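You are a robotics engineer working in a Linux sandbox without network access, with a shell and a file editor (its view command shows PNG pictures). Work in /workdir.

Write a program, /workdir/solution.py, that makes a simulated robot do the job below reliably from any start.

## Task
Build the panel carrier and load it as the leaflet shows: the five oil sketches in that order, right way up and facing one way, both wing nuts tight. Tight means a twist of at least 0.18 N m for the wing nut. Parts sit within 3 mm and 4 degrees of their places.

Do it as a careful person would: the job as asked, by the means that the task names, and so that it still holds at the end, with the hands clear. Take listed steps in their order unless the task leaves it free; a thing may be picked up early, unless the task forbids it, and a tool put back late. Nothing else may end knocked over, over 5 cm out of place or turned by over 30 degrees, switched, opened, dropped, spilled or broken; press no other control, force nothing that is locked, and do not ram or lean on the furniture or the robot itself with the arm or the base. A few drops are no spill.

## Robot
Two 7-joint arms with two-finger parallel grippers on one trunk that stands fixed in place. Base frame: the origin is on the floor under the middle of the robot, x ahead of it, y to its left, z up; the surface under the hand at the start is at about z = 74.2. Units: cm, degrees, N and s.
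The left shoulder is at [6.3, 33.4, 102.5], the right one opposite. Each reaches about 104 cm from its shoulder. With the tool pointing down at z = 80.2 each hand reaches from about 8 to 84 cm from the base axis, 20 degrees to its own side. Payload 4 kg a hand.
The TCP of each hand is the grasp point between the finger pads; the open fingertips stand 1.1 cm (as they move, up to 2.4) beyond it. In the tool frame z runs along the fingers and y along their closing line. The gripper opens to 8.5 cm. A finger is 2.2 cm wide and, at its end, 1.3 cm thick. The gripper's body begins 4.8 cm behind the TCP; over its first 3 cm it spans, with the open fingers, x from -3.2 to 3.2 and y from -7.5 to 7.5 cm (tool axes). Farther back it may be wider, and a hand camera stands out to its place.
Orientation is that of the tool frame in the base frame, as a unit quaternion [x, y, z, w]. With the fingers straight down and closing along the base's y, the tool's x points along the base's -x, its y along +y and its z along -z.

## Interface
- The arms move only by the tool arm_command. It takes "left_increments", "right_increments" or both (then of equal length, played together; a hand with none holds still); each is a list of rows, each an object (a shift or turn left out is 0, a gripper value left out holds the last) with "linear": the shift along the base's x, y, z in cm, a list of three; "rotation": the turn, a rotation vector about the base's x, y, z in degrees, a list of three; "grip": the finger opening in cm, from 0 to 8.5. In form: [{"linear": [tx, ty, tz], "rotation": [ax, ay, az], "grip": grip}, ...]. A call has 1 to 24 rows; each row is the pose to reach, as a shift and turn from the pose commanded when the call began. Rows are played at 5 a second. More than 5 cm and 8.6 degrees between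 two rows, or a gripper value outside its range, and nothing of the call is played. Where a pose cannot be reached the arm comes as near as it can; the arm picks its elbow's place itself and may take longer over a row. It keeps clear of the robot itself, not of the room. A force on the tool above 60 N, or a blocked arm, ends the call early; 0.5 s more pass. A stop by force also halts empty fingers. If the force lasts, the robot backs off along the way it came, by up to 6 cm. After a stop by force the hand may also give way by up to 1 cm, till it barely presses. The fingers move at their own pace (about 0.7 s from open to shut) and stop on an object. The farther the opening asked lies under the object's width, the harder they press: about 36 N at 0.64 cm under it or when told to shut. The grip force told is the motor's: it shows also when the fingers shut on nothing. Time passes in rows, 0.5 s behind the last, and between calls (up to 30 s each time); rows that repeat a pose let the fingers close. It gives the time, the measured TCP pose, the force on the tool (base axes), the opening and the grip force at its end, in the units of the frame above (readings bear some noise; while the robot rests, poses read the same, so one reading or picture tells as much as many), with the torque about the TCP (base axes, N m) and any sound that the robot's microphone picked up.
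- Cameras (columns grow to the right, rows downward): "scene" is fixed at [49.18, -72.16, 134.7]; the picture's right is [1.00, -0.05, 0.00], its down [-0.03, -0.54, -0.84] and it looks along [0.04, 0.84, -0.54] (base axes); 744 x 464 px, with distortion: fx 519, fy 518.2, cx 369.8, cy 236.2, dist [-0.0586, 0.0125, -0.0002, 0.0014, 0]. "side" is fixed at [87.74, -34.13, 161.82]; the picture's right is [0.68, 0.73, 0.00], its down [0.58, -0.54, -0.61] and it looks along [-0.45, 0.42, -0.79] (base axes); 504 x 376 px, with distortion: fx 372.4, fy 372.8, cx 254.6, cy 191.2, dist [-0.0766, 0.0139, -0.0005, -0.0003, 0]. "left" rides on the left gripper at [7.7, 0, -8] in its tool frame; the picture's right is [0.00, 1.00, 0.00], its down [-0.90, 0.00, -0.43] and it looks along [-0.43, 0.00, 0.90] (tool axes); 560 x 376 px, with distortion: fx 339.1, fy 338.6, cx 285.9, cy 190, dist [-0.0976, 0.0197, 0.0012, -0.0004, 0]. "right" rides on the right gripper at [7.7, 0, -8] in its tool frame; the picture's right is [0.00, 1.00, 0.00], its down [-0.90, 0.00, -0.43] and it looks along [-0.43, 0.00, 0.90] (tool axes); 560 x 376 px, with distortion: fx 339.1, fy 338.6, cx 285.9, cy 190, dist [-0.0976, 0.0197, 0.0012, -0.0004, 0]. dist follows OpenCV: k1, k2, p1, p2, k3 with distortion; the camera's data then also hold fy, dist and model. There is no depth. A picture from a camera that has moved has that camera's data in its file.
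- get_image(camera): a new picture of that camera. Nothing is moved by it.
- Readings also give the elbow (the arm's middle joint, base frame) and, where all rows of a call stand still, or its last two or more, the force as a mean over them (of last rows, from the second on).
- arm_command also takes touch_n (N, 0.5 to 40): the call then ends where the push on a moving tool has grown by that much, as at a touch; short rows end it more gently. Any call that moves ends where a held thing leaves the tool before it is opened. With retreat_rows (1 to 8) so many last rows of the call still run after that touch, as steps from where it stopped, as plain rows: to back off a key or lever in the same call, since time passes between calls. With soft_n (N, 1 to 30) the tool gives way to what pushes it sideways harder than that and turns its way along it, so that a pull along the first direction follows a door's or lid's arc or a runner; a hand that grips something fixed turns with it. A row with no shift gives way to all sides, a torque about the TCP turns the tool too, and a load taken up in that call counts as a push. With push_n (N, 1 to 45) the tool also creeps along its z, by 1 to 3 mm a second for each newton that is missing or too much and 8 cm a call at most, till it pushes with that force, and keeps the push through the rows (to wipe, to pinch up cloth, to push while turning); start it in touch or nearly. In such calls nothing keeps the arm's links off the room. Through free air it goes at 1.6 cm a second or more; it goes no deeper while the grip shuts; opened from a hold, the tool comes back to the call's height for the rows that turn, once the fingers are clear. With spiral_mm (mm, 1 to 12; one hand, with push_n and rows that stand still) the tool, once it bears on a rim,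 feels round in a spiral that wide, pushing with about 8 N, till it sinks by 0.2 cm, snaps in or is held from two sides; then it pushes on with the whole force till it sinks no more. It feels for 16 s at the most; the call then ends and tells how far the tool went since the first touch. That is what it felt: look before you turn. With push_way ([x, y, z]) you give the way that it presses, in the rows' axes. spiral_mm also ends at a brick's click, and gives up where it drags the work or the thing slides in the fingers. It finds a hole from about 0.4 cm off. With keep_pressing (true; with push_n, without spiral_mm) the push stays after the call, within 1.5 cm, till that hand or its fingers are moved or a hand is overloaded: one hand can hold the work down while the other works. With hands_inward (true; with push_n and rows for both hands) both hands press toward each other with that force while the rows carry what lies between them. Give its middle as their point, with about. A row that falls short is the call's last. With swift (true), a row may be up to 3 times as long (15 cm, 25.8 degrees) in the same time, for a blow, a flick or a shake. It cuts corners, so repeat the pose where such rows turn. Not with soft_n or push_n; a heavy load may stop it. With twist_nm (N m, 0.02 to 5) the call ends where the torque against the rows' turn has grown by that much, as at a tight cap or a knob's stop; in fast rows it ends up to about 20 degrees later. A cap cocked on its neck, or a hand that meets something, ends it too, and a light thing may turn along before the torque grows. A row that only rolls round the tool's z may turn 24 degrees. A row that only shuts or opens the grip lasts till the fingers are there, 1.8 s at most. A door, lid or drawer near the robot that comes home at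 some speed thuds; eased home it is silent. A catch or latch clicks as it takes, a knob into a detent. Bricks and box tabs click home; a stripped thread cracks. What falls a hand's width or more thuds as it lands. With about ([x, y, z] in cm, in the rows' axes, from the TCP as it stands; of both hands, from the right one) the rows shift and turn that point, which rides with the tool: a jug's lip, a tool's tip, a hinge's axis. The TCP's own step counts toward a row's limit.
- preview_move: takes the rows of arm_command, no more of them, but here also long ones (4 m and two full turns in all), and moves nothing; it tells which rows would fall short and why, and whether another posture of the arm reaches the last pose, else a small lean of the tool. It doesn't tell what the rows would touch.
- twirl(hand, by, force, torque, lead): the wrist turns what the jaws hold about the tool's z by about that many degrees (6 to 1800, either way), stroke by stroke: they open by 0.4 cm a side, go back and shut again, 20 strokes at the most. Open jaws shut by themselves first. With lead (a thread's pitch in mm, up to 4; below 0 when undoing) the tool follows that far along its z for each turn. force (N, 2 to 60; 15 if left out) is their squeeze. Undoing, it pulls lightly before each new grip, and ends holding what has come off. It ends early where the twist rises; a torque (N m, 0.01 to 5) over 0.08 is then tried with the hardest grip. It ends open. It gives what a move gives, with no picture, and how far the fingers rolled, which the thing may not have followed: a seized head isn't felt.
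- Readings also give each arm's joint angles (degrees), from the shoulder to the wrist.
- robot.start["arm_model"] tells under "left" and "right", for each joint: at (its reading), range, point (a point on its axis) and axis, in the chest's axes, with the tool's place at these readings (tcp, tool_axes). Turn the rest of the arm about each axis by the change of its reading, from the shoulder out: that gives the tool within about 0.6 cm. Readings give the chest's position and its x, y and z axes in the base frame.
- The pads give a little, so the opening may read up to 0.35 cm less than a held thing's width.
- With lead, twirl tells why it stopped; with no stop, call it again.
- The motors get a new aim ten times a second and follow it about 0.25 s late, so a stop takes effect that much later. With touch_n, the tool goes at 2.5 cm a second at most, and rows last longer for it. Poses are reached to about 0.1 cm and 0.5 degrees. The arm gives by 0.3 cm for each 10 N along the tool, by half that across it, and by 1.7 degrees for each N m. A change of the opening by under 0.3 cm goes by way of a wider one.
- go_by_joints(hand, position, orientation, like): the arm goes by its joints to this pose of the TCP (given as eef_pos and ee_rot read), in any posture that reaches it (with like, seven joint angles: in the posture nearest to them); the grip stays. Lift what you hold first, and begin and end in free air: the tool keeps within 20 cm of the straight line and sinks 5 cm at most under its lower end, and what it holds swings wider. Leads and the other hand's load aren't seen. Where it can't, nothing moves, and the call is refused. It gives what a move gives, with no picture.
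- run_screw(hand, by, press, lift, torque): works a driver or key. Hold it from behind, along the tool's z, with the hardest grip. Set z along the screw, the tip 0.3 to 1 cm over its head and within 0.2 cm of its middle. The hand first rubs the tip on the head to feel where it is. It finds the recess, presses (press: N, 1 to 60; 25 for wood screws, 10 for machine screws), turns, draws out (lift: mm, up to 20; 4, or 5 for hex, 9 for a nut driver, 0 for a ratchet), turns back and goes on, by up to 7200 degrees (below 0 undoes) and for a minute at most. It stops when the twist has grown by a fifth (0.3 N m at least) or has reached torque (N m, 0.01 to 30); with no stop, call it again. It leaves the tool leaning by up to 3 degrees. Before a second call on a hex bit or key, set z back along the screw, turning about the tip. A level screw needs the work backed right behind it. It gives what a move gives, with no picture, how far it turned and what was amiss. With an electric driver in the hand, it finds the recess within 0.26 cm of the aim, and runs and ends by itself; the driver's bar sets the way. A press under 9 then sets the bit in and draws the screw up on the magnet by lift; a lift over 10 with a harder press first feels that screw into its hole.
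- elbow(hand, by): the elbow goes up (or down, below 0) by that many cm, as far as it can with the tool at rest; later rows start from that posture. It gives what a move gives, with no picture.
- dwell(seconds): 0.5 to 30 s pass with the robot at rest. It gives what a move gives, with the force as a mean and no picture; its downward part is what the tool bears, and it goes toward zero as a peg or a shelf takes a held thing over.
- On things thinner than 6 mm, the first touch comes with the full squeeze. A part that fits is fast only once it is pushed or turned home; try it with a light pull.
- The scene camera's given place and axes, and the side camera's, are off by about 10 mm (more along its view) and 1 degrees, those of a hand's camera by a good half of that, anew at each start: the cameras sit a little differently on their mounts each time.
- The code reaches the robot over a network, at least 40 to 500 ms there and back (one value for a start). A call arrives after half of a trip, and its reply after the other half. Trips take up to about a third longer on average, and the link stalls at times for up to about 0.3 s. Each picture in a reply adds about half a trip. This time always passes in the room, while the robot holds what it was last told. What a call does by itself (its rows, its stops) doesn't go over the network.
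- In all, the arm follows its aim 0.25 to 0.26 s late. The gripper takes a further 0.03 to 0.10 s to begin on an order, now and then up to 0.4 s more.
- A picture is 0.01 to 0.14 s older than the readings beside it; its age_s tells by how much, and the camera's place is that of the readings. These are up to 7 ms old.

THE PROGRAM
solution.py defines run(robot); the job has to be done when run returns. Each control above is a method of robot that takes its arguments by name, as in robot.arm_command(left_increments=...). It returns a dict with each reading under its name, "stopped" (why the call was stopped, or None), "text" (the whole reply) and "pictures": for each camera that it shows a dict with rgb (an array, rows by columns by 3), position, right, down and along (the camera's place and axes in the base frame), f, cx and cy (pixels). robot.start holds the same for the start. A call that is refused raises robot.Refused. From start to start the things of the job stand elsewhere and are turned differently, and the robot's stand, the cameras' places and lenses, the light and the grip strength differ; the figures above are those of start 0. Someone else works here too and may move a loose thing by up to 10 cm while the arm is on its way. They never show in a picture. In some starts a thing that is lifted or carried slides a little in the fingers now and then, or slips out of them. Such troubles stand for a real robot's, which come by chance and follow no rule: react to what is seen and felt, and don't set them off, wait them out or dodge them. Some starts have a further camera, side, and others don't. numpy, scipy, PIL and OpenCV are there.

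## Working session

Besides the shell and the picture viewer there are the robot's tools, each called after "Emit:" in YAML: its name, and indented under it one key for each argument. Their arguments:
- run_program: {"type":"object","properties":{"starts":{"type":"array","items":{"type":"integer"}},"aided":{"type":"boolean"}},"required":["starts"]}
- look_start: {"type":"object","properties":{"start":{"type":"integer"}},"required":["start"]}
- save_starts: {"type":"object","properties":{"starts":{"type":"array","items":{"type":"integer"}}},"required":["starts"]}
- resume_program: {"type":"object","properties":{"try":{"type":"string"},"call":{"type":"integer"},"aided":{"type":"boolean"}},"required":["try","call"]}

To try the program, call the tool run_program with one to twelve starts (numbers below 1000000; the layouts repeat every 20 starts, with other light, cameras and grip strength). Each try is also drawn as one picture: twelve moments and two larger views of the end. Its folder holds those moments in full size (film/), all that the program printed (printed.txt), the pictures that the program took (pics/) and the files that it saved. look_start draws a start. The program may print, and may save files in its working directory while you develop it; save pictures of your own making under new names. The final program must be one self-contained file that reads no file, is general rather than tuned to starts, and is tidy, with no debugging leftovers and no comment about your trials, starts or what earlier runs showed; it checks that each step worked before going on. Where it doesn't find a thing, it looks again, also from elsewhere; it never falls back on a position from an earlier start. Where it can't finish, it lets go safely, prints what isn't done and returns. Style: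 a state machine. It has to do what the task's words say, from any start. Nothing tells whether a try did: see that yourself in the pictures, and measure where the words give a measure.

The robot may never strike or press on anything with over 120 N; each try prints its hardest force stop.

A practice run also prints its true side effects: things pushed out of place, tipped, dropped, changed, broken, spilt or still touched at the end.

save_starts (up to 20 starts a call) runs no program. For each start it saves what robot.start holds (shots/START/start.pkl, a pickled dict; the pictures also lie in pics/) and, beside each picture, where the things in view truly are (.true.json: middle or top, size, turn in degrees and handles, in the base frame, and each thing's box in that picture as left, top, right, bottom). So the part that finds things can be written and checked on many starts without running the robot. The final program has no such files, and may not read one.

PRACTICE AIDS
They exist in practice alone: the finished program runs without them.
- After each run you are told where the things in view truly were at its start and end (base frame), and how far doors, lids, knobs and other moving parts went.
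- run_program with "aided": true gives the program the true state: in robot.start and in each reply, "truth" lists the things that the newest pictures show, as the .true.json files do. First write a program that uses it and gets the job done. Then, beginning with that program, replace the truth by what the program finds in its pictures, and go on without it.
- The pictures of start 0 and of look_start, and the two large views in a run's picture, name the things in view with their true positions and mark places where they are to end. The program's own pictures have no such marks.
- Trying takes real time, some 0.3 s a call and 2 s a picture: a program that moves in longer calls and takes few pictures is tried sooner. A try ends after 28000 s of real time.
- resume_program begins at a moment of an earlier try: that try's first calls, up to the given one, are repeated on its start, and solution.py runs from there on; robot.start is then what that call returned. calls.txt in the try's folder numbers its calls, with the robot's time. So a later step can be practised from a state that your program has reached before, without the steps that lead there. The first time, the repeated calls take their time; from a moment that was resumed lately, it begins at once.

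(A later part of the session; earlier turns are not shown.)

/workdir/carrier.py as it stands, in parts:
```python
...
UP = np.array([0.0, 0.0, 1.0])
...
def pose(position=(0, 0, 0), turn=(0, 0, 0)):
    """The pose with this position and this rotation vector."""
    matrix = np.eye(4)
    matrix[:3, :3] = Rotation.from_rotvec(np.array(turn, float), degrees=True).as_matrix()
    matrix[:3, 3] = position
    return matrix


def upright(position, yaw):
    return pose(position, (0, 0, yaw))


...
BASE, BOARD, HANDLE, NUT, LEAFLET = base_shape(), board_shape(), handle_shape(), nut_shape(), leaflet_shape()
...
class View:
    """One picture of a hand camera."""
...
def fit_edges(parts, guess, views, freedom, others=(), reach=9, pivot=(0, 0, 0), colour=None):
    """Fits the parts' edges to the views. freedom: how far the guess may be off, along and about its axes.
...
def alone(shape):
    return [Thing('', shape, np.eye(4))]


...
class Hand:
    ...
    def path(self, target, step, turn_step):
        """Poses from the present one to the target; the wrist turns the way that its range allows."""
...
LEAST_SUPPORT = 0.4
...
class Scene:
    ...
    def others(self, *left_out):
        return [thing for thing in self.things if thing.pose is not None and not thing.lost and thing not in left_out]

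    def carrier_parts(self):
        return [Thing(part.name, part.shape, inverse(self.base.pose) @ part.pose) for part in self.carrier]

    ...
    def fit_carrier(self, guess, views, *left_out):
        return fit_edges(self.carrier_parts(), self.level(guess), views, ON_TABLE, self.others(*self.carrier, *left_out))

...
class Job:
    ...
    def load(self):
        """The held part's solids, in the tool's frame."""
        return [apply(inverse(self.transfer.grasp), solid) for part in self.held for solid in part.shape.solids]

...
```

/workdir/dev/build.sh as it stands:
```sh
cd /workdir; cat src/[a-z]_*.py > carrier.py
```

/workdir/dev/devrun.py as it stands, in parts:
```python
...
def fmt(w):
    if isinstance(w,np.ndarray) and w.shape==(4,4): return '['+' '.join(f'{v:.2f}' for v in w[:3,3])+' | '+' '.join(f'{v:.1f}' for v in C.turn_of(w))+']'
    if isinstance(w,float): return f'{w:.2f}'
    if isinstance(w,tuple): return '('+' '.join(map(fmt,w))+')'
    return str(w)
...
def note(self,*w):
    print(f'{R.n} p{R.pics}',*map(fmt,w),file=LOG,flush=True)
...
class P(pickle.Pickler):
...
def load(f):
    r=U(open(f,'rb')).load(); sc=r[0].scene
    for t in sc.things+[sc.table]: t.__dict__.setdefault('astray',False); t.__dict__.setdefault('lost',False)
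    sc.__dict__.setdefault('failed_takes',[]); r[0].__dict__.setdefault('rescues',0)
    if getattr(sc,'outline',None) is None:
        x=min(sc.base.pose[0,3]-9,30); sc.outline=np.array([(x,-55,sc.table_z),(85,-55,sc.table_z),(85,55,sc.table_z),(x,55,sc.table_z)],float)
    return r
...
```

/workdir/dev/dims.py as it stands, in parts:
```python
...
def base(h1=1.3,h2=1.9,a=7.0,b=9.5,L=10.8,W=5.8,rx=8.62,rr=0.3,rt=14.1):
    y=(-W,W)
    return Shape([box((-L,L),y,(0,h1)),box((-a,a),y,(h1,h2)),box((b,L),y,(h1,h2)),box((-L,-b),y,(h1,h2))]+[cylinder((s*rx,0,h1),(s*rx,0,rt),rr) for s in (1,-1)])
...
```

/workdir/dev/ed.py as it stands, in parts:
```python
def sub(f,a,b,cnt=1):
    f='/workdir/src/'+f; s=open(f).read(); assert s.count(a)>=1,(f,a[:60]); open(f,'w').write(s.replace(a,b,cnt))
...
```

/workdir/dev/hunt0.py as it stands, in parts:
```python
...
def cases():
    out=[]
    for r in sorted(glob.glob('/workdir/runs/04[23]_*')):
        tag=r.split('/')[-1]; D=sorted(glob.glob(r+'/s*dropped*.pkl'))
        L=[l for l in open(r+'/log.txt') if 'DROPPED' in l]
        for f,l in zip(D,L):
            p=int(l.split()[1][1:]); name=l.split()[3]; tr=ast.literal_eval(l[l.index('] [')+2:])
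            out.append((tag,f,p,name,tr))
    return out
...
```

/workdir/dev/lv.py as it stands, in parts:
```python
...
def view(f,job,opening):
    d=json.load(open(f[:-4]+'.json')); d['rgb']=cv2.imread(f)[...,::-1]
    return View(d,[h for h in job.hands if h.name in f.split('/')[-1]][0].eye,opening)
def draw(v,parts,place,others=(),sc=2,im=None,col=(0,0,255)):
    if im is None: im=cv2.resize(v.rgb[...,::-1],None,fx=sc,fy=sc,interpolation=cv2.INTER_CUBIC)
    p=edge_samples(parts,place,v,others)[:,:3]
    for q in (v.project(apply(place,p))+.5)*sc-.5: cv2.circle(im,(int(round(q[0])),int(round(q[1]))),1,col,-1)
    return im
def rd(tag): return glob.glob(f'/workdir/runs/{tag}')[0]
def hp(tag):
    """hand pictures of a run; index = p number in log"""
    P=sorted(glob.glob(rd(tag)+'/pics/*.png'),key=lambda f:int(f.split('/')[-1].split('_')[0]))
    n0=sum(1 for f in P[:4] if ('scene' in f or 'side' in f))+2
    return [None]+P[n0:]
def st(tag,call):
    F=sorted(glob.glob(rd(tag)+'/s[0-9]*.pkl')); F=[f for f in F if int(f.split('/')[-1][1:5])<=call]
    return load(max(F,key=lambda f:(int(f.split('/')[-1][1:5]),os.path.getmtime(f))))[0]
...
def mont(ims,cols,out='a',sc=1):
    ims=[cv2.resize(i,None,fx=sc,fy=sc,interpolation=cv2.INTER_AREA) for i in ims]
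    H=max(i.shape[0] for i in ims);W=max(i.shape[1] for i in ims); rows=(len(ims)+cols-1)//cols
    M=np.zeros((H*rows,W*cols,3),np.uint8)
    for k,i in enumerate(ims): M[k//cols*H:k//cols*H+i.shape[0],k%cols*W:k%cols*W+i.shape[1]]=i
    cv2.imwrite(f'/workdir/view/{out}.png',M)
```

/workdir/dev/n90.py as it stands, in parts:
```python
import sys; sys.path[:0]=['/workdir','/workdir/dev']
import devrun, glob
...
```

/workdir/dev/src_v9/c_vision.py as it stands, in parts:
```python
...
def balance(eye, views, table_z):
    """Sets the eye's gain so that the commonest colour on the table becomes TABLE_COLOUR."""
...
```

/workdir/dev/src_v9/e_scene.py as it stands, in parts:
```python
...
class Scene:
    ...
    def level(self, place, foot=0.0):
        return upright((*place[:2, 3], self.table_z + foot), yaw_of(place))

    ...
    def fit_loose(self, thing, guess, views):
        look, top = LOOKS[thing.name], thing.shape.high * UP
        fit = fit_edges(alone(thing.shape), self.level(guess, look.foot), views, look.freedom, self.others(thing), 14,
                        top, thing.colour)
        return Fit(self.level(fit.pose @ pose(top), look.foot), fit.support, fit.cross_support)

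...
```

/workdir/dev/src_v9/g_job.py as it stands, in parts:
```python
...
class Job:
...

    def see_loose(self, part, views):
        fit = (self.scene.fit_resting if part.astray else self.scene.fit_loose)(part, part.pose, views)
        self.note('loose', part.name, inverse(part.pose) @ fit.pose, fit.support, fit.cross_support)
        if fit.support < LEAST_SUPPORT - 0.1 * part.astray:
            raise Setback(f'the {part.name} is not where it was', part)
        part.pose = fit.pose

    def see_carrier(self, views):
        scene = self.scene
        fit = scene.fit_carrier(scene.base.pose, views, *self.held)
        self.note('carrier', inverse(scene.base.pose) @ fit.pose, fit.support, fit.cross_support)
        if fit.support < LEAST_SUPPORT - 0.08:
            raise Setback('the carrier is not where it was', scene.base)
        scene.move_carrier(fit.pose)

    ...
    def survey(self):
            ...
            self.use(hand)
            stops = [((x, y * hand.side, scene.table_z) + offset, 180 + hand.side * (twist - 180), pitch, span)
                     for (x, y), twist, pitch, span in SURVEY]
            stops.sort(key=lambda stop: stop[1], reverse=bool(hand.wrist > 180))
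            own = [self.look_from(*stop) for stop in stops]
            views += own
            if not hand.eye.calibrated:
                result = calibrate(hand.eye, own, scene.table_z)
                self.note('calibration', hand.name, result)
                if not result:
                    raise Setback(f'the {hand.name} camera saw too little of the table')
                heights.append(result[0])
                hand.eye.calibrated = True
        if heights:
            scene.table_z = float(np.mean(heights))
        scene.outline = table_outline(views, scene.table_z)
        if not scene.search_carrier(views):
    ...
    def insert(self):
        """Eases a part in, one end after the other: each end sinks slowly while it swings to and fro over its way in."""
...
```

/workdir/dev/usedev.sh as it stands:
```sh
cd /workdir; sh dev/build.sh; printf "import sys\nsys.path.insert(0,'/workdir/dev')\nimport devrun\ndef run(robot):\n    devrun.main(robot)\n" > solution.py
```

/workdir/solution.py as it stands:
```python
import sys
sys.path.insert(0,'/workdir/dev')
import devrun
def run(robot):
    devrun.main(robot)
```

```bash
cd /workdir; cat src/c_vision.py | sed -n 1,300p
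```

```text
# ---------------------------------------------------------------- pictures

TABLE_COLOUR = np.array([108.0, 126.0, 108.0])
HUES = {'red': 3, 'yellow': 44, 'green': 128, 'blue': 214, 'purple': 272}
HARDBOARD_HUE = 25


def told_pose(picture):
    return from_axes(picture['position'], [picture['right'], picture['down'], picture['along']])


class Eye:
    """A hand camera: its mount as told, the error of that mount, and its colour balance."""

    def __init__(self, mount):
        self.mount, self.error, self.gain, self.calibrated = mount, np.zeros(6), np.ones(3), False


class View:
    """One picture of a hand camera."""

    def __init__(self, picture, eye, opening):
        self.eye = eye
        self.rgb = np.asarray(picture['rgb'])[..., :3].astype(np.uint8)
        self.size = np.array(self.rgb.shape[1::-1])
        self.focus = np.array([picture['f'], picture.get('fy', picture['f'])], float)
        self.centre = np.array([picture['cx'], picture['cy']], float)
        self.distortion = np.array(picture.get('dist', np.zeros(5)), float)
        self.told = told_pose(picture)
        self.tool = self.told @ inverse(eye.mount)
        self.fingers = Solids(fingers(opening))

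    def camera(self, error=None):
        error = self.eye.error if error is None else error
        return self.told @ pose(error[:3], error[3:6])

    def project(self, points):
        camera = self.camera()
        local = (points - camera[:3, 3]) @ camera[:3, :3]
        x, y = np.moveaxis(local[..., :2] / np.maximum(local[..., 2:], 1e-3), -1, 0)
        k1, k2, p1, p2, k3 = self.distortion
        r2 = np.minimum(x * x + y * y, 2.0)
        radial = 1 + r2 * (k1 + r2 * (k2 + r2 * k3))
        bent = [x * radial + 2 * p1 * x * y + p2 * (r2 + 2 * x * x), y * radial + p1 * (r2 + 2 * y * y) + 2 * p2 * x * y]
        return np.stack(bent, -1) * self.focus + self.centre

    def inside(self, pixels, margin=0):
        return ((pixels >= margin) & (pixels <= self.size - 1 - margin)).all(-1)

    def unblocked(self, points, others=()):
        """Which points lie in the picture, with neither the fingers nor another thing in front."""
        eye = self.camera()[:3, 3]
        free = self.inside(self.project(points), 4)
        for solids, place, grow in [(self.fingers, self.tool, 0.12)] + [(t.shape, t.pose, 0.06) for t in others]:
            back = inverse(place)
            free[free] = ~solids.hides(apply(back, points[free]), apply(back, eye), grow)
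        return free

    def cover(self, solids, grow=5):
        """Which pixels some solids cover, with a rim."""
        mask = np.zeros(self.rgb.shape[:2], np.uint8)
        back = inverse(self.camera())
        for solid in solids:
            depth = apply(back, solid)[:, 2] - 1
            ahead, behind = np.flatnonzero(depth > 0), np.flatnonzero(depth <= 0)
            cuts = [solid[a] + (solid[b] - solid[a]) * depth[a] / (depth[a] - depth[b]) for a in ahead for b in behind]
            if len(ahead):
                cv2.fillConvexPoly(mask, cv2.convexHull(self.project(np.array([*solid[ahead], *cuts])).astype(np.int32)), 1)
        return cv2.dilate(mask, np.ones((grow, grow), np.uint8)) > 0

    def finger_mask(self):
        return self.cover(self.fingers.at(self.tool), 9)

    def table_mask(self):
        ratio = np.log((self.balanced(1.5) + 1) / TABLE_COLOUR)
        tint = np.linalg.norm(ratio[..., ::2] - ratio[..., 1:2], axis=2)
        green = (tint < 0.11) & (ratio[..., 1] > -0.9) & (ratio[..., 1] < 0.4) & ~self.finger_mask()
        green = cv2.morphologyEx(green.astype(np.uint8), cv2.MORPH_OPEN, np.ones((5, 5)))
        green = cv2.morphologyEx(green, cv2.MORPH_CLOSE, np.ones((9, 9)))
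        return cv2.erode(green, np.ones((9, 9)), borderValue=0)

    def balanced(self, blur=0.6):
        return cv2.GaussianBlur(self.rgb.astype(np.float32), (0, 0), blur) * self.eye.gain.astype(np.float32)

    def cue(self, name):
        """A picture that is bright where a thing of that stuff or colour shows."""
        rgb = self.balanced()
        if name == 'wood':
            return np.clip((rgb[..., 0] - 110) / 100, 0, 1)
        if name == 'paper':
            return np.clip((rgb.min(2) - 115) / 40, 0, 1)
        return paint(rgb, name)


def paint(rgb, colour):
    """How much each pixel looks like that paint, from 0 to 1."""
    hue, saturation, value = cv2.split(cv2.cvtColor(rgb.astype(np.float32) / 255, cv2.COLOR_RGB2HSV))
    width, least = {'red': (10, 0.3), 'yellow': (12, 0.45), 'green': (35, 0.22)}.get(colour, (24, 0.2))
    likeness = np.clip(1.5 - np.abs(wrap(hue - HUES[colour])) / width, 0, 1)
    return likeness * np.clip((saturation - least) / 0.15, 0, 1) * np.clip((value - 0.1) / 0.1, 0, 1)


def bare(rgb):
    """How much each pixel looks like the hardboard of a sketch's back, from 0 to 1."""
    hue, saturation, _ = cv2.split(cv2.cvtColor(rgb.astype(np.float32) / 255, cv2.COLOR_RGB2HSV))
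    return np.clip(2.5 - np.abs(hue - HARDBOARD_HUE) / 5, 0, 1) * np.clip((saturation - 0.2) / 0.1, 0, 1)


def timber(rgb):
    """How much each pixel has the warm colour of wood, hardboard or brass, lit or shaded, from 0 to 1."""
    hue, saturation, _ = cv2.split(cv2.cvtColor(rgb.astype(np.float32) / 255, cv2.COLOR_RGB2HSV))
    return np.clip(3.5 - np.abs(hue - 36) / 8, 0, 1) * np.clip((saturation - 0.13) / 0.08, 0, 1)


def sample(image, pixels, method=cv2.INTER_LINEAR):
    return cv2.remap(image, pixels.astype(np.float32), None, method)


class Plan:
    """A level grid over the table, onto which pictures are laid."""

    def __init__(self, low, high, step):
        self.low, self.step = np.array(low, float), step
        self.xy = np.stack(np.meshgrid(*(np.arange(a, b, step) for a, b in zip(low, high)), indexing='ij'), -1)

    def point(self, index):
        return self.low + self.step * np.asarray(index)

    def index(self, points):
        cells = np.rint((np.asarray(points)[..., :2] - self.low) / self.step).astype(int)
        return tuple(np.moveaxis(np.clip(cells, 0, np.array(self.xy.shape[:2]) - 1), -1, 0))

    def points(self, z):
        return np.dstack([self.xy, np.full(self.xy.shape[:2], z)])

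    def pixels(self, view, z):
        return view.project(self.points(z))


# ---------------------------------------------------------------- calibrating a hand camera on the table's grain

def balance(eye, views, table_z):
    """Sets the eye's gain so that the commonest colour on the table becomes TABLE_COLOUR."""
    plan = Plan((36, -50), (70, 50), 0.7)
    colours = []
    for view in views:
        pixels = plan.pixels(view, table_z)
        free = sample((~view.finger_mask()).astype(np.float32), pixels) > 0.99
        colours.append(sample(cv2.blur(view.rgb, (5, 5)), pixels)[free])
    colours = np.log(np.vstack(colours) + 1.0)
    tints = colours[:, ::2] - colours[:, 1:2]
    near = np.ones(len(colours), bool)
    for radius in (0.2, 0.1, 0.07, 0.07):
        near = np.linalg.norm(tints - np.median(tints[near], 0), axis=1) < radius
    eye.gain = TABLE_COLOUR / np.exp(np.median(colours[near], 0))


def table_grain(view, plan, z):
    pixels = plan.pixels(view, z)
    mask = sample(view.table_mask(), pixels, cv2.INTER_NEAREST).astype(np.float32)
    grey = sample(np.log(view.rgb.astype(np.float32).mean(2) + 10), pixels, cv2.INTER_CUBIC) * mask
    fine, coarse = (cv2.GaussianBlur(grey, (0, 0), s) / (cv2.GaussianBlur(mask, (0, 0), s) + 1e-6) for s in (1, 4))
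    return (fine - coarse) * mask, mask


def match_grain(first, second, reach, half=16, cell=32):
    """Pairs of grid indices where two laid-out pictures show the same patch of table."""
    shared = cv2.erode(first[1] * second[1], np.ones((2 * half + 1,) * 2), borderValue=0)
    detail = cv2.cornerMinEigenVal(first[0], half) * shared
    border = half + reach
    spots = []
    for row, column in itertools.product(*(range(border, n - border - cell, cell) for n in detail.shape)):
        _, best, _, (u, v) = cv2.minMaxLoc(detail[row:row + cell, column:column + cell])
        if best > 0:
            spots.append((best, row + v, column + u))
    pairs = []
    for _, row, column in sorted(spots, reverse=True)[:40]:
        score = cv2.matchTemplate(second[0][row - border:row + border + 1, column - border:column + border + 1],
                                  first[0][row - half:row + half + 1, column - half:column + half + 1],
                                  cv2.TM_CCOEFF_NORMED)
        _, best, _, (u, v) = cv2.minMaxLoc(score)
        if best < 0.65 or min(u, v) == 0 or max(u, v) == 2 * reach:
            continue
        near = score[v - 1:v + 2, u - 1:u + 2].astype(float)
        slope = np.array([near[2, 1] - near[0, 1], near[1, 2] - near[1, 0]]) / 2
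        mixed = (near[2, 2] + near[0, 0] - near[0, 2] - near[2, 0]) / 4
        bend = np.array([[near[2, 1] + near[0, 1] - 2 * best, mixed], [mixed, near[1, 2] + near[1, 0] - 2 * best]])
        if np.linalg.det(bend) > 1e-6:
            shift = np.array([v, u]) - reach - np.linalg.solve(bend, slope)
            pairs.append(((row, column), (row + shift[0], column + shift[1])))
    return pairs


def calibrate(eye, views, table_z):
    """Sets the eye's mount error so that all views agree on the table.

    Returns the table's height and the median disagreement, or None where too little table shows.
    """
    balance(eye, views, table_z)
    plan = Plan((18, -60), (85, 60), 0.125)
    prior = np.array([1, 1, 1, 1, 1, 1, 2.0])
    start = np.r_[np.zeros(6), table_z]
    for reach in (22, 4):
        grains = [table_grain(view, plan, table_z) for view in views]
        matches = [(i, j, *plan.point(pair)) for i, j in itertools.combinations(range(len(views)), 2)
                   for pair in match_grain(grains[i], grains[j], reach)]
        if len(matches) < 100:
            return None
        which = np.array([match[:2] for match in matches])
        points = np.dstack([np.array([match[2:] for match in matches]), np.full(which.shape, table_z)])
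        cameras = np.array([view.camera() for view in views])[which]
        rays = np.einsum('mkji,mkj->mki', cameras[..., :3, :3], points - cameras[..., :3, 3])

        def disagreement(values):
            moved = np.array([view.camera(values) for view in views])[which]
            ways = np.einsum('mkij,mkj->mki', moved[..., :3, :3], rays)
            hits = moved[..., :2, 3] + ways[..., :2] * ((values[6] - moved[..., 2, 3]) / ways[..., 2])[..., None]
            return np.r_[(hits[:, 0] - hits[:, 1]).ravel(), 0.02 * (values - start) / prior]

        values = np.r_[eye.error, table_z]
        for scale in (0.3, 0.04):
            values = least_squares(disagreement, values, loss='cauchy', f_scale=scale).x
        eye.error, table_z = values[:6], float(values[6])
    return table_z, float(np.median(np.abs(disagreement(values))))


def table_outline(views, table_z):
    """The corners of as much of the table as the views show."""
    plan = Plan((10, -75), (105, 75), 1.0)
    seen = sum(sample(view.table_mask(), plan.pixels(view, table_z), cv2.INTER_NEAREST) for view in views) > 1
    labels, _ = ndimage.label(ndimage.binary_dilation(seen, iterations=2))
    points = plan.points(table_z)[seen & (labels == np.bincount(labels[seen]).argmax())]
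    return points[ConvexHull(points[:, :2]).vertices]


# ---------------------------------------------------------------- finding things from above

def footprint(shape, level, margin):
    """The template of a shape's plan at a level: a function giving (inside, counts) for points of its frame."""
    def template(xy):
        points = np.c_[xy, np.full(len(xy), level)]
        inside = shape.clearance(points) < 0
        for centre, radius in shape.holes:
            inside &= np.linalg.norm(xy - centre[:2], axis=1) > radius
        return inside, (np.abs(xy) < shape.high[:2] + margin).all(1)
    return template


def top_edge(xy):
    """The template of a sketch: paint on its top edge, and none behind or beside it."""
    x, y = np.abs(xy[:, 0]), xy[:, 1]
    return (x < 7.5) & (y < 0.2), (y > -0.3) & (y < np.where(x < 7.5, 1.0, 0.2)) & (x < 10)


def lower_edge(xy):
    """The template of the leaflet: paper behind its lower edge, and none before or beside it."""
    half = LEAFLET_WIDTH / 2
    x, y = np.abs(xy[:, 0]), xy[:, 1]
    return (y > 0) & (x < half), (y > -2.5) & (y < 1.5) & (x < half + 3)


def candidates(views, cue, z, template, radius, yaws, region, count=8):
    """Upright poses at height z where the template best fits the cue, as (score, pose), best first."""
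    step = min(0.16 + radius / 55, 0.5)
    plan = Plan(np.subtract(region[0], radius), np.add(region[1], radius), step)
    total, weight = 0, 1e-6
    for view in views:
        pixels = plan.pixels(view, z)
        seen = sample((~view.finger_mask()).astype(np.float32), pixels)
        total, weight = total + seen * sample(view.cue(cue), pixels), weight + seen
    image = (total / weight).astype(np.float32)
    half = int(radius / step)
    size = [fft.next_fast_len(n, real=True) for n in image.shape]
    spectrum, squares = fft.rfft2(image, size), fft.rfft2(image * image, size)
    offsets = np.stack(np.meshgrid(*[np.arange(-half, half + 1) * step] * 2, indexing='ij'), -1)

    def correlate(source, kernel):
        return fft.irfft2(source * kernel, size)[2 * half:image.shape[0], 2 * half:image.shape[1]]

    centres = plan.xy[half:-half, half:-half]
    best, best_yaw = np.zeros((2, *centres.shape[:2]))
    for yaw in np.arange(*yaws, math.degrees(2 * step / radius)):
        local = offsets.reshape(-1, 2) @ upright((0, 0, 0), yaw)[:2, :2]
        inside, counts = (a.reshape(offsets.shape[:2])[::-1, ::-1].astype(np.float32) for a in template(local))
        area = counts.sum()
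        wanted = (inside - (inside * counts).sum() / area) * counts
        window = fft.rfft2(counts / area, size)
        variance = np.maximum(correlate(squares, window) - correlate(spectrum, window) ** 2, 0)
        score = correlate(spectrum, fft.rfft2(wanted, size)) / np.sqrt((wanted ** 2).sum() * area * (variance + 0.01))
        best_yaw[score > best] = yaw
        best = np.maximum(best, score)
    found = []
    for _ in range(count):
        index = np.unravel_index(best.argmax(), best.shape)
        found.append((float(best[index]), upright((*centres[index], z), best_yaw[index])))
        best[np.linalg.norm(centres - centres[index], axis=2) < max(1.5, radius / 4)] = 0
    return found
```

```bash
cd /workdir; sed -n 300,425p src/c_vision.py; cat > dev/v1.py <<'E'
from lv import *
tag='059_start102'; P=hp(tag); ims=[]
for call,p in((373,92),(459,99),(485,100),(498,105)):
    job=st(tag,call); sc=job.scene; v=view(P[p],job,2.4)
    ims.append(draw(v,sc.carrier_parts(),sc.base.pose,sc.others(*sc.carrier),sc=2))
mont(ims,2,sc=0.8)
E
cd dev; python v1.py
```

```text
# ---------------------------------------------------------------- fitting a shape's edges to pictures

def edge_samples(parts, place, view, others):
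    """The visible edge samples of some parts (things posed relative to place), as Shape.outline gives them."""
    placed = [Thing(part.name, part.shape, place @ part.pose) for part in parts]
    samples = []
    for part, there in zip(parts, placed):
        rows = part.shape.outline(apply(inverse(there.pose), view.camera()[:3, 3]))
        blockers = [thing for thing in placed if thing is not there] + list(others)
        rows = rows[view.unblocked(apply(there.pose, rows[:, :3]), blockers)]
        turn = part.pose[:3, :3].T
        samples.append(np.c_[apply(part.pose, rows[:, :3]), rows[:, 3:6] @ turn, rows[:, 6:9] @ turn, rows[:, 9]])
    return np.vstack(samples)


def uncrowded(pixels, along, across):
    """Leaves out samples beside which another edge runs so close that the two would blur into one."""
    keep = np.ones(len(pixels), bool)
    i, j = cKDTree(pixels).query_pairs(4.0, output_type='ndarray').T
    gap = np.abs(((pixels[i] - pixels[j]) * across[i]).sum(1))
    crowded = (gap > 0.8) & (gap < 3.0) & (np.abs((along[i] * along[j]).sum(1)) > 0.9)
    keep[i[crowded]] = keep[j[crowded]] = False
    return keep


def edge_profiles(image, pixels, along, across, reach):
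    """For each sample, how steeply the colour changes at each half pixel across it, one step beyond the reach."""
    steps = np.arange(-reach - 1, reach + 1.01, 0.5)
    line = pixels[:, None] + steps[None, :, None] * across[:, None]
    colours = sum(sample(image, line + k * along[:, None], cv2.INTER_CUBIC) for k in (-1, 0, 1)) / 3
    return np.linalg.norm(colours[:, 2:] - colours[:, :-2], axis=2)


def ridges(profiles):
    """How clear an edge (0 to 1) lies at each half pixel within the reach."""
    here = profiles[:, 1:-1]
    return np.clip((here - 6) / 24, 0, 1) * ((here >= profiles[:, :-2]) & (here >= profiles[:, 2:]))


def clearest_edges(profiles, reach):
    """For each sample, the offset of its clearest edge, and how clear that is."""
    steps, clarity, rows = np.arange(-reach, reach + 0.01, 0.5), ridges(profiles), np.arange(len(profiles))
    best = (np.sqrt(profiles[:, 1:-1]) * (clarity > 0) / (1 + (steps / reach) ** 2)).argmax(1)
    before, here, after = (profiles[rows, best + k] for k in range(3))
    offset = steps[best] + 0.25 * (before - after) / np.minimum(before + after - 2 * here, -1e-6)
    return np.clip(offset, -reach, reach), clarity[rows, best]


def vote(slopes, profiles, weights, freedom, reach):
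    """The change of pose that lays most samples on edges at once, so that no edge is taken for its neighbour."""
    spread = np.minimum(freedom, 0.5 * reach / (np.percentile(np.abs(slopes), 95, axis=0) + 1e-9))
    every = len(slopes) // 500 + 1
    slopes, weights, marks = slopes[::every], weights[::every], np.pad(ridges(profiles[::every]), ((0, 0), (1, 1)))
    rows, random = np.arange(len(slopes)), np.random.default_rng(0)
    best = np.zeros((1, 6))
    for scale, blur in ((1.0, 3.0), (0.3, 2.0), (0.1, 1.5)):
        worth = np.minimum(cv2.GaussianBlur(marks, (13, 1), blur) * 2.5 * blur, 1) * weights[:, None]
        tries = np.repeat(best, 1200 // len(best), 0) + scale * spread * random.normal(size=(1200, 6))
        tries[:len(best)] = best
        columns = np.clip(np.rint(2 * (tries @ slopes.T + reach) + 1), 0, marks.shape[1] - 1).astype(int)
        merit = worth[rows, columns].sum(1) / weights.sum() - 0.01 * np.square(tries / freedom).sum(1)
        best = tries[np.argsort(-merit)[:20]]
    return best[0]


class Fit:
    """A fitted pose, with the share of its visible edges that the pictures bear out: of all, and of those across it."""

    def __init__(self, place, support=0.0, cross_support=0.0):
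        self.pose, self.support, self.cross_support = place, support, cross_support


def fit_edges(parts, guess, views, freedom, others=(), reach=9, pivot=(0, 0, 0), colour=None):
    """Fits the parts' edges to the views. freedom: how far the guess may be off, along and about its axes.

    reach: how many pixels from the guess edges are sought. With a colour, all that is not of that colour is dimmed first.
    """
    def moved(values):
        return guess @ pose(np.add(pivot, values[:3]), values[3:6]) @ pose(np.negative(pivot))

    def measure(view, image, values, reach):
        """Rows for the samples in one view: how each value shifts it, its weight, its way, and its profile."""
        place = moved(values)
        samples = edge_samples(parts, place, view, others)
        if len(samples) < 5:
            return []
        points = samples[:, :3]
        pixels = view.project(apply(place, points))
        along = unit(view.project(apply(place, points + 0.01 * samples[:, 3:6])) - pixels)
        across = along[:, ::-1] * (-1, 1)
        shifted = [apply(moved(values + 0.01 * axis), points) for axis in np.eye(7)[:6]]
        shifted.append(apply(place, points + 0.01 * samples[:, 6:9]))
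        slopes = ((view.project(np.array(shifted)) - pixels) * across).sum(2).T / 0.01
        slopes[:, 6] = np.sign(slopes[:, 6])
        profiles = edge_profiles(image, pixels + values[6] * slopes[:, 6:] * across, along, across, reach)
        return np.c_[slopes, samples[:, [9, 4]], profiles][uncrowded(pixels, along, across)]

    images = [view.balanced() * (0.3 + 0.7 * view.cue(colour)[..., None] if colour else 1) for view in views]
    # The seventh value is how many pixels too wide a silhouette looks.
    stiffness = np.diag(0.3 / np.square([*freedom, 0.3]))
    values = np.zeros(7)
    for reach in (reach, 4, 3, 2, 2):
        rows = [row for view, image in zip(views, images) for row in measure(view, image, values, reach)]
        if len(rows) < 10:
            return Fit(guess)
        rows = np.array(rows)
        slopes, (weights, crosswise), profiles = rows[:, :7], rows[:, 7:9].T, rows[:, 9:]
        if reach > 6:
            values[:6] = vote(slopes[:, :6], profiles, weights, np.array(freedom), reach)
            continue
        offsets, clarity = clearest_edges(profiles, reach)
        change = np.zeros(7)
        for scale in np.geomspace(reach, max(0.7, reach / 4), 8):
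            weighted = slopes * (weights * clarity / (1 + ((offsets - slopes @ change) / scale) ** 2))[:, None]
            change = np.linalg.solve(weighted.T @ slopes + stiffness, weighted.T @ offsets - stiffness @ values)
        values = values + change
    borne_out = (np.abs(offsets - slopes @ change) < 1) * clarity
    return Fit(moved(values), *(float(borne_out @ w / (w.sum() + 1e-6)) for w in (weights, weights * crosswise ** 2)))


def alone(shape):
    return [Thing('', shape, np.eye(4))]
```

View /workdir/view/a.png

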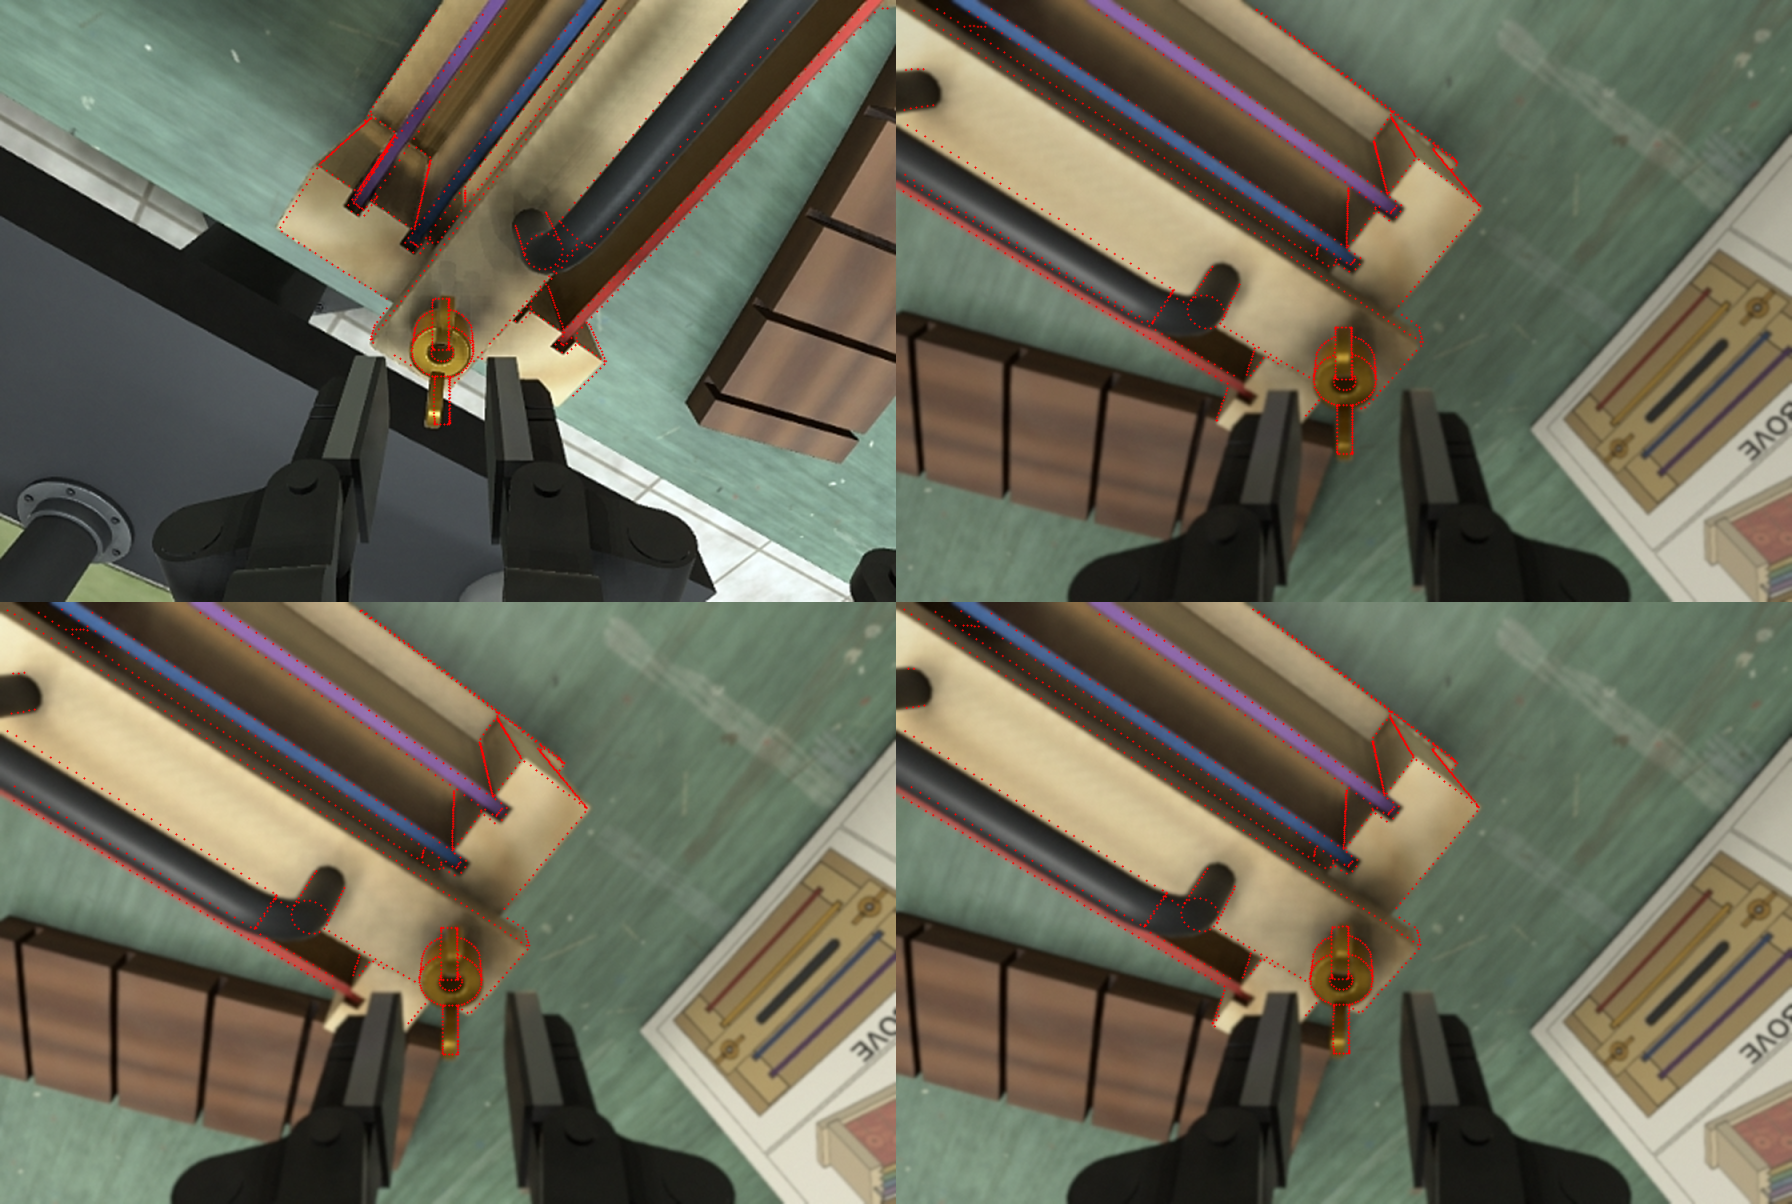

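```bash
cd /workdir; cat > dev/sup.py <<'E'
from lv import *
import re
def sigma(rgb):
    g=rgb.astype(np.float32).mean(2)
    def mag(s):
        b=cv2.GaussianBlur(g,(0,0),s); return np.hypot(cv2.Sobel(b,-1,1,0,ksize=1),cv2.Sobel(b,-1,0,1,ksize=1))/2
    a,b=mag(0.6),mag(2.0)
    m=(b>np.percentile(b,97))&(a>=cv2.dilate(a,np.ones((3,3)))*0.9)
    return np.median(a[m]/b[m])
for d in sorted(glob.glob('/workdir/runs/0[345]*_start*')):
    if not os.path.exists(d+'/log.txt') or int(d.split('/')[-1][:3])<38: continue
    L=open(d+'/log.txt').read().splitlines()
    if sum(' check ' in l and '==' not in l for l in L)<6: continue
    P=hp(d.split('/')[-1]); S={}
    for l in L:
        w=l.split()
        if len(w)>3 and w[2] in('carrier','loose','check','slide','held') and int(w[1][1:])<len(P):
            hand='l' if 'left' in P[int(w[1][1:])] else 'r'
            k=w[2]+('' if w[2] in('carrier','slide','held') else '_'+(w[3] if w[3] in('board','nut','handle') else 'sk'))
            S.setdefault(hand,{}).setdefault(k,[]).append(float(w[-2]))
    for hand in S:
        fs=[f for f in P[1:15] if ('left' in f)==(hand=='l')]
        ims=[cv2.imread(f) for f in fs]
        print(d.split('/')[-1],hand,f'sharp {np.median([sigma(i) for i in ims]):.2f} br {np.median([np.median(i) for i in ims]):.0f}',' '.join(f'{k.replace("loose_","").replace("check_","c")}:{min(v):.2f}' for k,v in sorted(S[hand].items())))
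E
cd dev; python sup.py
```

```text
052_start13 l sharp 2.27 br 93 carrier:0.74 cboard:0.81 chandle:0.85 held:0.49 board:0.91 handle:0.83 nut:0.66 slide:0.58
052_start13 r sharp 2.21 br 97 carrier:0.68 csk:0.90 held:0.77 nut:0.44 sk:0.77
052_start9 l sharp 2.11 br 103 carrier:0.69 cboard:0.74 held:0.49 board:0.87 handle:0.74 slide:0.63
052_start9 r sharp 2.32 br 125 carrier:0.73 csk:0.84 held:0.75 sk:0.82
058_start101 l sharp 1.87 br 95 carrier:0.39 cboard:0.75 chandle:0.89 held:0.42 board:0.80 handle:0.85 nut:0.64 slide:0.35
058_start101 r sharp 2.18 br 98 carrier:0.49 csk:0.84 held:0.44 nut:0.71 sk:0.72 slide:0.53
058_start31 l sharp 2.09 br 107 carrier:0.71 cboard:0.77 chandle:0.83 held:0.55 board:0.88 handle:0.87 nut:0.57 slide:0.52
058_start31 r sharp 2.57 br 121 carrier:0.47 cboard:0.84 csk:0.84 held:0.58 board:0.92 nut:0.61 sk:0.81 slide:0.62
058_start33 l sharp 1.98 br 122 carrier:0.41 cboard:0.70 chandle:0.90 held:0.40 board:0.87 handle:0.84 nut:0.62 slide:0.58
058_start33 r sharp 2.26 br 119 carrier:0.66 csk:0.77 held:0.65 nut:0.54 sk:0.81
058_start37 l sharp 2.46 br 104 carrier:0.54 cboard:0.90 chandle:0.79 held:0.45 board:0.90 handle:0.70 nut:0.70 slide:0.44
058_start37 r sharp 1.79 br 107 carrier:0.32 csk:0.85 held:0.54 nut:0.39 sk:0.63 slide:0.52
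059_start102 r sharp 1.83 br 103 carrier:0.27 cboard:0.79 csk:0.52 held:0.39 board:0.73 nut:0.48 sk:0.80 slide:0.34
059_start102 l sharp 2.61 br 122 carrier:0.41 chandle:0.78 held:0.44 handle:0.73 nut:0.71 slide:0.50
059_start103 l sharp 2.45 br 92 carrier:0.73 cboard:0.82 chandle:0.87 held:0.58 board:0.90 handle:0.86 slide:0.63
059_start103 r sharp 2.38 br 96 carrier:0.42 csk:0.66 held:0.34 nut:0.65 sk:0.82 slide:0.64
059_start22 r sharp 2.17 br 126 carrier:0.41 cboard:0.69 csk:0.77 held:0.45 board:0.91 nut:0.63 sk:0.86 slide:0.55
059_start22 l sharp 2.01 br 122 carrier:0.47 chandle:0.84 held:0.35 handle:0.83 nut:0.65 slide:0.43
059_start5 l sharp 2.32 br 111 carrier:0.58 cboard:0.82 chandle:0.83 held:0.44 board:0.95 handle:0.83 nut:0.74 slide:0.55
059_start5 r sharp 2.15 br 105 carrier:0.41 cboard:0.78 csk:0.81 held:0.38 board:0.89 nut:0.64 sk:0.78 slide:0.53
```

```bash
cd /workdir; cat > dev/sup2.py <<'E'
from lv import *
import carrier, random
from multiprocessing import Pool
_bal=View.balanced
def mode(m):
    def bal(s,blur=0.6):
        im=_bal(s,blur)
        if blur!=0.6 or m=='plain': return im
        if m=='scale': return im*1.5
        if m=='unsharp': return im+1.2*(im-cv2.GaussianBlur(im,(0,0),1.5))
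    View.balanced=bal
def one(tag):
    d=rd(tag); P=hp(tag); L=open(d+'/log.txt').read().splitlines(); out=[]
    cases=[]
    for i,l in enumerate(L):
        if '== straddle' in l:
            w=L[i+1].split()
            if w[2]=='carrier': cases.append((int(l.split()[0]),int(w[1][1:])))
    res={}
    for call,p in cases[:6]:
        job=load(f'{d}/s{call:04d}_straddle.pkl')[0]; sc=job.scene; v=view(P[p],job,2.4); hand=P[p].split('_')[-1][0]
        for m in('plain','scale','unsharp'):
            mode(m); rnd=random.Random(p)
            r=res.setdefault((hand,m),([],[]))
            r[0].append(sc.fit_carrier(sc.base.pose,[v]).support)
            for _ in range(4):
                a=rnd.uniform(0,6.3); s=rnd.uniform(1.5,6)
                r[1].append(sc.fit_carrier(sc.base.pose@upright((s*np.cos(a),s*np.sin(a),0),rnd.uniform(-15,15)),[v]).support)
    for hand in 'lr':
        if (hand,'plain') in res: out.append(f'{tag} {hand} '+' | '.join(f'{m} ok {min(res[hand,m][0]):.2f} wrong {np.median(res[hand,m][1]):.2f}/{max(res[hand,m][1]):.2f}' for m in('plain','scale','unsharp')))
    return '\n'.join(out)
with Pool(2) as p:
    for o in p.imap(one,['059_start102','058_start37','058_start101','058_start33','058_start31','059_start103']): print(o,flush=True)
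E
cd dev; timeout 500 python sup2.py
```

```text
059_start102 l plain ok 0.41 wrong 0.12/0.16 | scale ok 0.47 wrong 0.15/0.18 | unsharp ok 0.51 wrong 0.17/0.23
059_start102 r plain ok 0.29 wrong 0.09/0.19 | scale ok 0.36 wrong 0.11/0.22 | unsharp ok 0.36 wrong 0.10/0.22
058_start37 l plain ok 0.54 wrong 0.15/0.33 | scale ok 0.61 wrong 0.19/0.37 | unsharp ok 0.67 wrong 0.21/0.41
058_start37 r plain ok 0.32 wrong 0.09/0.14 | scale ok 0.46 wrong 0.12/0.15 | unsharp ok 0.45 wrong 0.13/0.15
058_start101 l plain ok 0.39 wrong 0.10/0.14 | scale ok 0.52 wrong 0.13/0.18 | unsharp ok 0.51 wrong 0.13/0.18
058_start101 r plain ok 0.49 wrong 0.11/0.17 | scale ok 0.55 wrong 0.15/0.21 | unsharp ok 0.59 wrong 0.15/0.24
058_start33 l plain ok 0.41 wrong 0.11/0.23 | scale ok 0.52 wrong 0.15/0.28 | unsharp ok 0.53 wrong 0.16/0.30
058_start31 r plain ok 0.47 wrong 0.12/0.20 | scale ok 0.52 wrong 0.14/0.23 | unsharp ok 0.54 wrong 0.15/0.29
059_start103 r plain ok 0.42 wrong 0.12/0.19 | scale ok 0.48 wrong 0.14/0.25 | unsharp ok 0.49 wrong 0.17/0.27
```

```bash
cd /workdir; git status 2>/dev/null | head -1; diff -r src dev/src_v9 && echo same; cat > /tmp/e2.py <<'E'
import sys; sys.path.insert(0,'/workdir/dev')
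from ed import *
sub('c_vision.py','''    """A hand camera: its mount as told, the error of that mount, and its colour balance."""

    def __init__(self, mount):
        self.mount, self.error, self.gain, self.calibrated = mount, np.zeros(6), np.ones(3), False
''','''    """A hand camera: its mount as told, the error of that mount, its colour balance, and how much it softens edges."""

    def __init__(self, mount):
        self.mount, self.error, self.calibrated = mount, np.zeros(6), False
        self.gain, self.softness = np.ones(3), 1.0
''')
sub('c_vision.py','''def table_grain(view, plan, z):''','''def sharpness(view):
    """How much steeper the picture's clearest edges are than those of a blurred copy."""
    grey = view.rgb.astype(np.float32).mean(2)
    fine, coarse = (np.hypot(*np.gradient(cv2.GaussianBlur(grey, (0, 0), blur))) for blur in (0.6, 2.0))
    edges = (coarse > np.percentile(coarse, 97)) & (fine >= 0.9 * cv2.dilate(fine, np.ones((3, 3))))
    return float(np.median(fine[edges] / coarse[edges]))


def table_grain(view, plan, z):''')
sub('c_vision.py','''    balance(eye, views, table_z)
''','''    balance(eye, views, table_z)
    eye.softness = float(np.clip((2.3 / np.median([sharpness(view) for view in views])) ** 2, 1, 1.8))
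''')
sub('c_vision.py','''        return np.c_[slopes, samples[:, [9, 4]], profiles][uncrowded''','''        return np.c_[slopes, samples[:, [9, 4]], view.eye.softness * profiles][uncrowded''')
sub('g_job.py','''    def see_loose(self, part, views):''','''    def doubts(self, fit, allowance):
        """Whether the pictures bear a fit out too little. After a setback and its wider look, less is asked."""
        return fit.support < LEAST_SUPPORT - allowance - 0.04 * min(self.setbacks, 3)

    def see_loose(self, part, views):''')
sub('g_job.py','''        if fit.support < LEAST_SUPPORT - 0.1 * part.astray:''','''        if self.doubts(fit, 0.1 if part.astray else 0.02):''')
sub('g_job.py','''        if fit.support < LEAST_SUPPORT - 0.08:''','''        if self.doubts(fit, 0.1):''')
sub('g_job.py',"self.note('calibration', hand.name, result)","self.note('calibration', hand.name, result, hand.eye.softness)")
E
python /tmp/e2.py; sed -i "s/    sc.__dict__.setdefault('failed_takes',\[\])/    [h.eye.__dict__.setdefault('softness',1.0) for h in r[0].hands]; sc.__dict__.setdefault('failed_takes',[])/" dev/devrun.py; sh dev/build.sh
sh dev/log.sh 059_start102 200 | grep -n -B7 -A7 "LOST" | head -60;  sh dev/log.sh 058_start37 200 | grep -B8 -A3 "SETBACK"
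```

```text
same
64-85 p29 facing 0.73
65-88 p30 loose purple [-0.06 -0.06 0 | 0 0.0 0] 0.88 0.48
66-88 p30 loose purple [0.04 0.02 0 | 0 0.0 -0.2] 0.80 0.67
67-91 p30 gripped None 0.41 39.70 [0.06 -0.01 0.01 | 0 -0.2 -0.3]
68-92 p31 held [-0.03 -0.03 0 | 0.1 0 0.1] 0.87 0.46
69-92 p31 == lift t=210 real=305
70-93 p31 lifted S16(the held thing left the tool) [0.2 0.4 0.5] 31.80
71:93 p31 LOST [37.72 -32.41 81.76 | 0.1 0 -73.8] 0 S16(the held thing left the tool) 
72-93 p31 SETBACK lift the purple left the fingers
73-93 p31 == recover t=214 real=310
74-95 p31 == search t=216 real=311
75-103 p35 hunt purple (0.23 0.80  180) (0.24 0.80  180) (0.24 0.80  180) (0.24 0.80  180) (0.23 0.64 S 0)
76-103 p35 search purple [37.73 -32.36 74.78 | 0 0.0 -73.6] [ 37.73 -32.36  79.78]  
77-103 p35 == choose t=229 real=330
78-103 p35 == pick t=229 real=345
--
81-106 p36 facing 0.72
82-109 p37 loose purple [-0.06 0 0 | 0 0.0 0] 0.90 0.54
83-109 p37 loose purple [0.03 0 0.00 | 0 0.0 -0.1] 0.85 0.69
84-112 p37 gripped None 0.41 40.00 [0.02 -0.02 -0.02 | 0.1 0.1 -0.1]
85-113 p38 held [-0.02 -0.04 0 | 0.1 0 0.1] 0.87 0.43
86-113 p38 == lift t=266 real=371
87-114 p38 lifted S16(the held thing left the tool) [-0.8  0.2  0.3] 35.60
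88:114 p38 LOST [37.67 -32.38 82.13 | -0.1 0 -73.6] 0 S16(the held thing left the tool) 
89-114 p38 SETBACK lift the purple left the fingers
90-114 p38 == recover t=270 real=375
91-116 p38 == search t=272 real=377
92-125 p42 hunt purple (0.24 0.50  1) (0.24 0.79  0) (0.24 0.79  180) (0.25 0.37  179) (0.22 0.64 S 0)
93-125 p42 search purple [37.77 -32.46 74.78 | 0 0.0 -73.7] [ 37.77 -32.46  79.78]  
94-125 p42 == choose t=290 real=401
95-125 p42 == pick t=290 real=417
414 p82 step 219.74 [-0.41  0.16  0.1 ] [-0.01  0.    0.27] 1.58
416 p82 == choose t=1002 real=1371
416 p82 == rescue t=1002 real=1371
416 p82 == pick t=1002 real=1374
416 p82 transfer nut right [73.01 -8.10 74.26 | 0 0.0 118.9] [71.60 -8.60 74.26 | 0 0.0 60.0] [0.00 0.30 2.69 | 119.3 -119.3 15.7] 6.66
421 p83 loose nut [-0.06 0.11 0 | 0 0.0 1.1] 0.48 0.57
421 p83 facing None
425 p84 loose nut [-0.06 0.02 0 | 0 0.0 0.4] 0.39 0.60
425 p84 SETBACK pick the nut is not where it was
425 p84 == recover t=1028 real=1395
427 p84 == search t=1031 real=1398
435 p88 hunt nut (0.61 0.70  20) (0.46 0.38  105) (0.64 0.78  20) (0.25 0.42  123) (0.27 0.42  92) (0.64 0.77  19) (-0.13 0.40  107) (0.05 0.40  107) (0.64 0.76  19) (-0.05 0.40  92) (0.21 0.47  125) 
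```

```bash
cd /workdir; cat > /tmp/e3.py <<'E'
import sys; sys.path.insert(0,'/workdir/dev')
from ed import *
sub('e_scene.py','''        fit = fit_edges(alone(thing.shape), self.level(guess, look.foot), views, look.freedom, self.others(thing), 14,
                        top, thing.colour)
''','''        guesses = [self.level(guess, look.foot) @ pose(turn=yaw * UP) for yaw in ((0, 18, -18) if thing.shape is NUT else [0])]
        fit = max((fit_edges(alone(thing.shape), guess, views, look.freedom, self.others(thing), 14, top, thing.colour)
                   for guess in guesses), key=lambda fit: fit.support)
''')
E
python /tmp/e3.py; sh dev/build.sh; cat > dev/v2.py <<'E'
from lv import *
tag='058_start37'; P=hp(tag); job=load(rd(tag)+'/s0416_pick.pkl')[0]; sc=job.scene; nut=job.transfer.part
vs=[view(f,job,8.5) for f in P[1:8]]; print([round(sharpness(v),2) for v in vs])
for soft in (1,1.65):
    job.hands[0].eye.softness=soft
    for p in(83,84):
        f=sc.fit_loose(nut,nut.pose,[view(P[p],job,5.2)]); print(soft,p,fmt(f.pose),round(f.support,2))
E
cd dev; python v2.py;  timeout 250 python -u mock.py 0.03 5 2>&1 | tail -2
```

```text
[1.82, 1.78, 1.8, 1.79, 1.71, 1.82, 1.79]
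1 83 [72.93 -8.21 74.26 | 0.0 0.0 103.4] 0.71
1 84 [72.96 -8.26 74.26 | 0.0 0.0 103.7] 0.58
1.65 83 [72.93 -8.21 74.26 | 0.0 0.0 103.4] 0.74
1.65 84 [72.96 -8.25 74.26 | 0.0 0.0 103.6] 0.66
The carrier is built and loaded, and both nuts are tight.
5 369 {'survey': 1, 'choose': 13, 'pick': 12, 'lift': 11, 'carry': 11, 'thread_board': 2, 'seat': 8, 'release': 8, 'check': 8, 'recover': 2, 'search': 2, 'gauge': 7, 'insert': 6, 'start_nut': 2, 'straddle': 4, 'stroke': 12, 'finish': 1}
```

```bash
cd /workdir; cp -r src dev/src_v10; sh dev/usedev.sh
```

```text
(no output)
```

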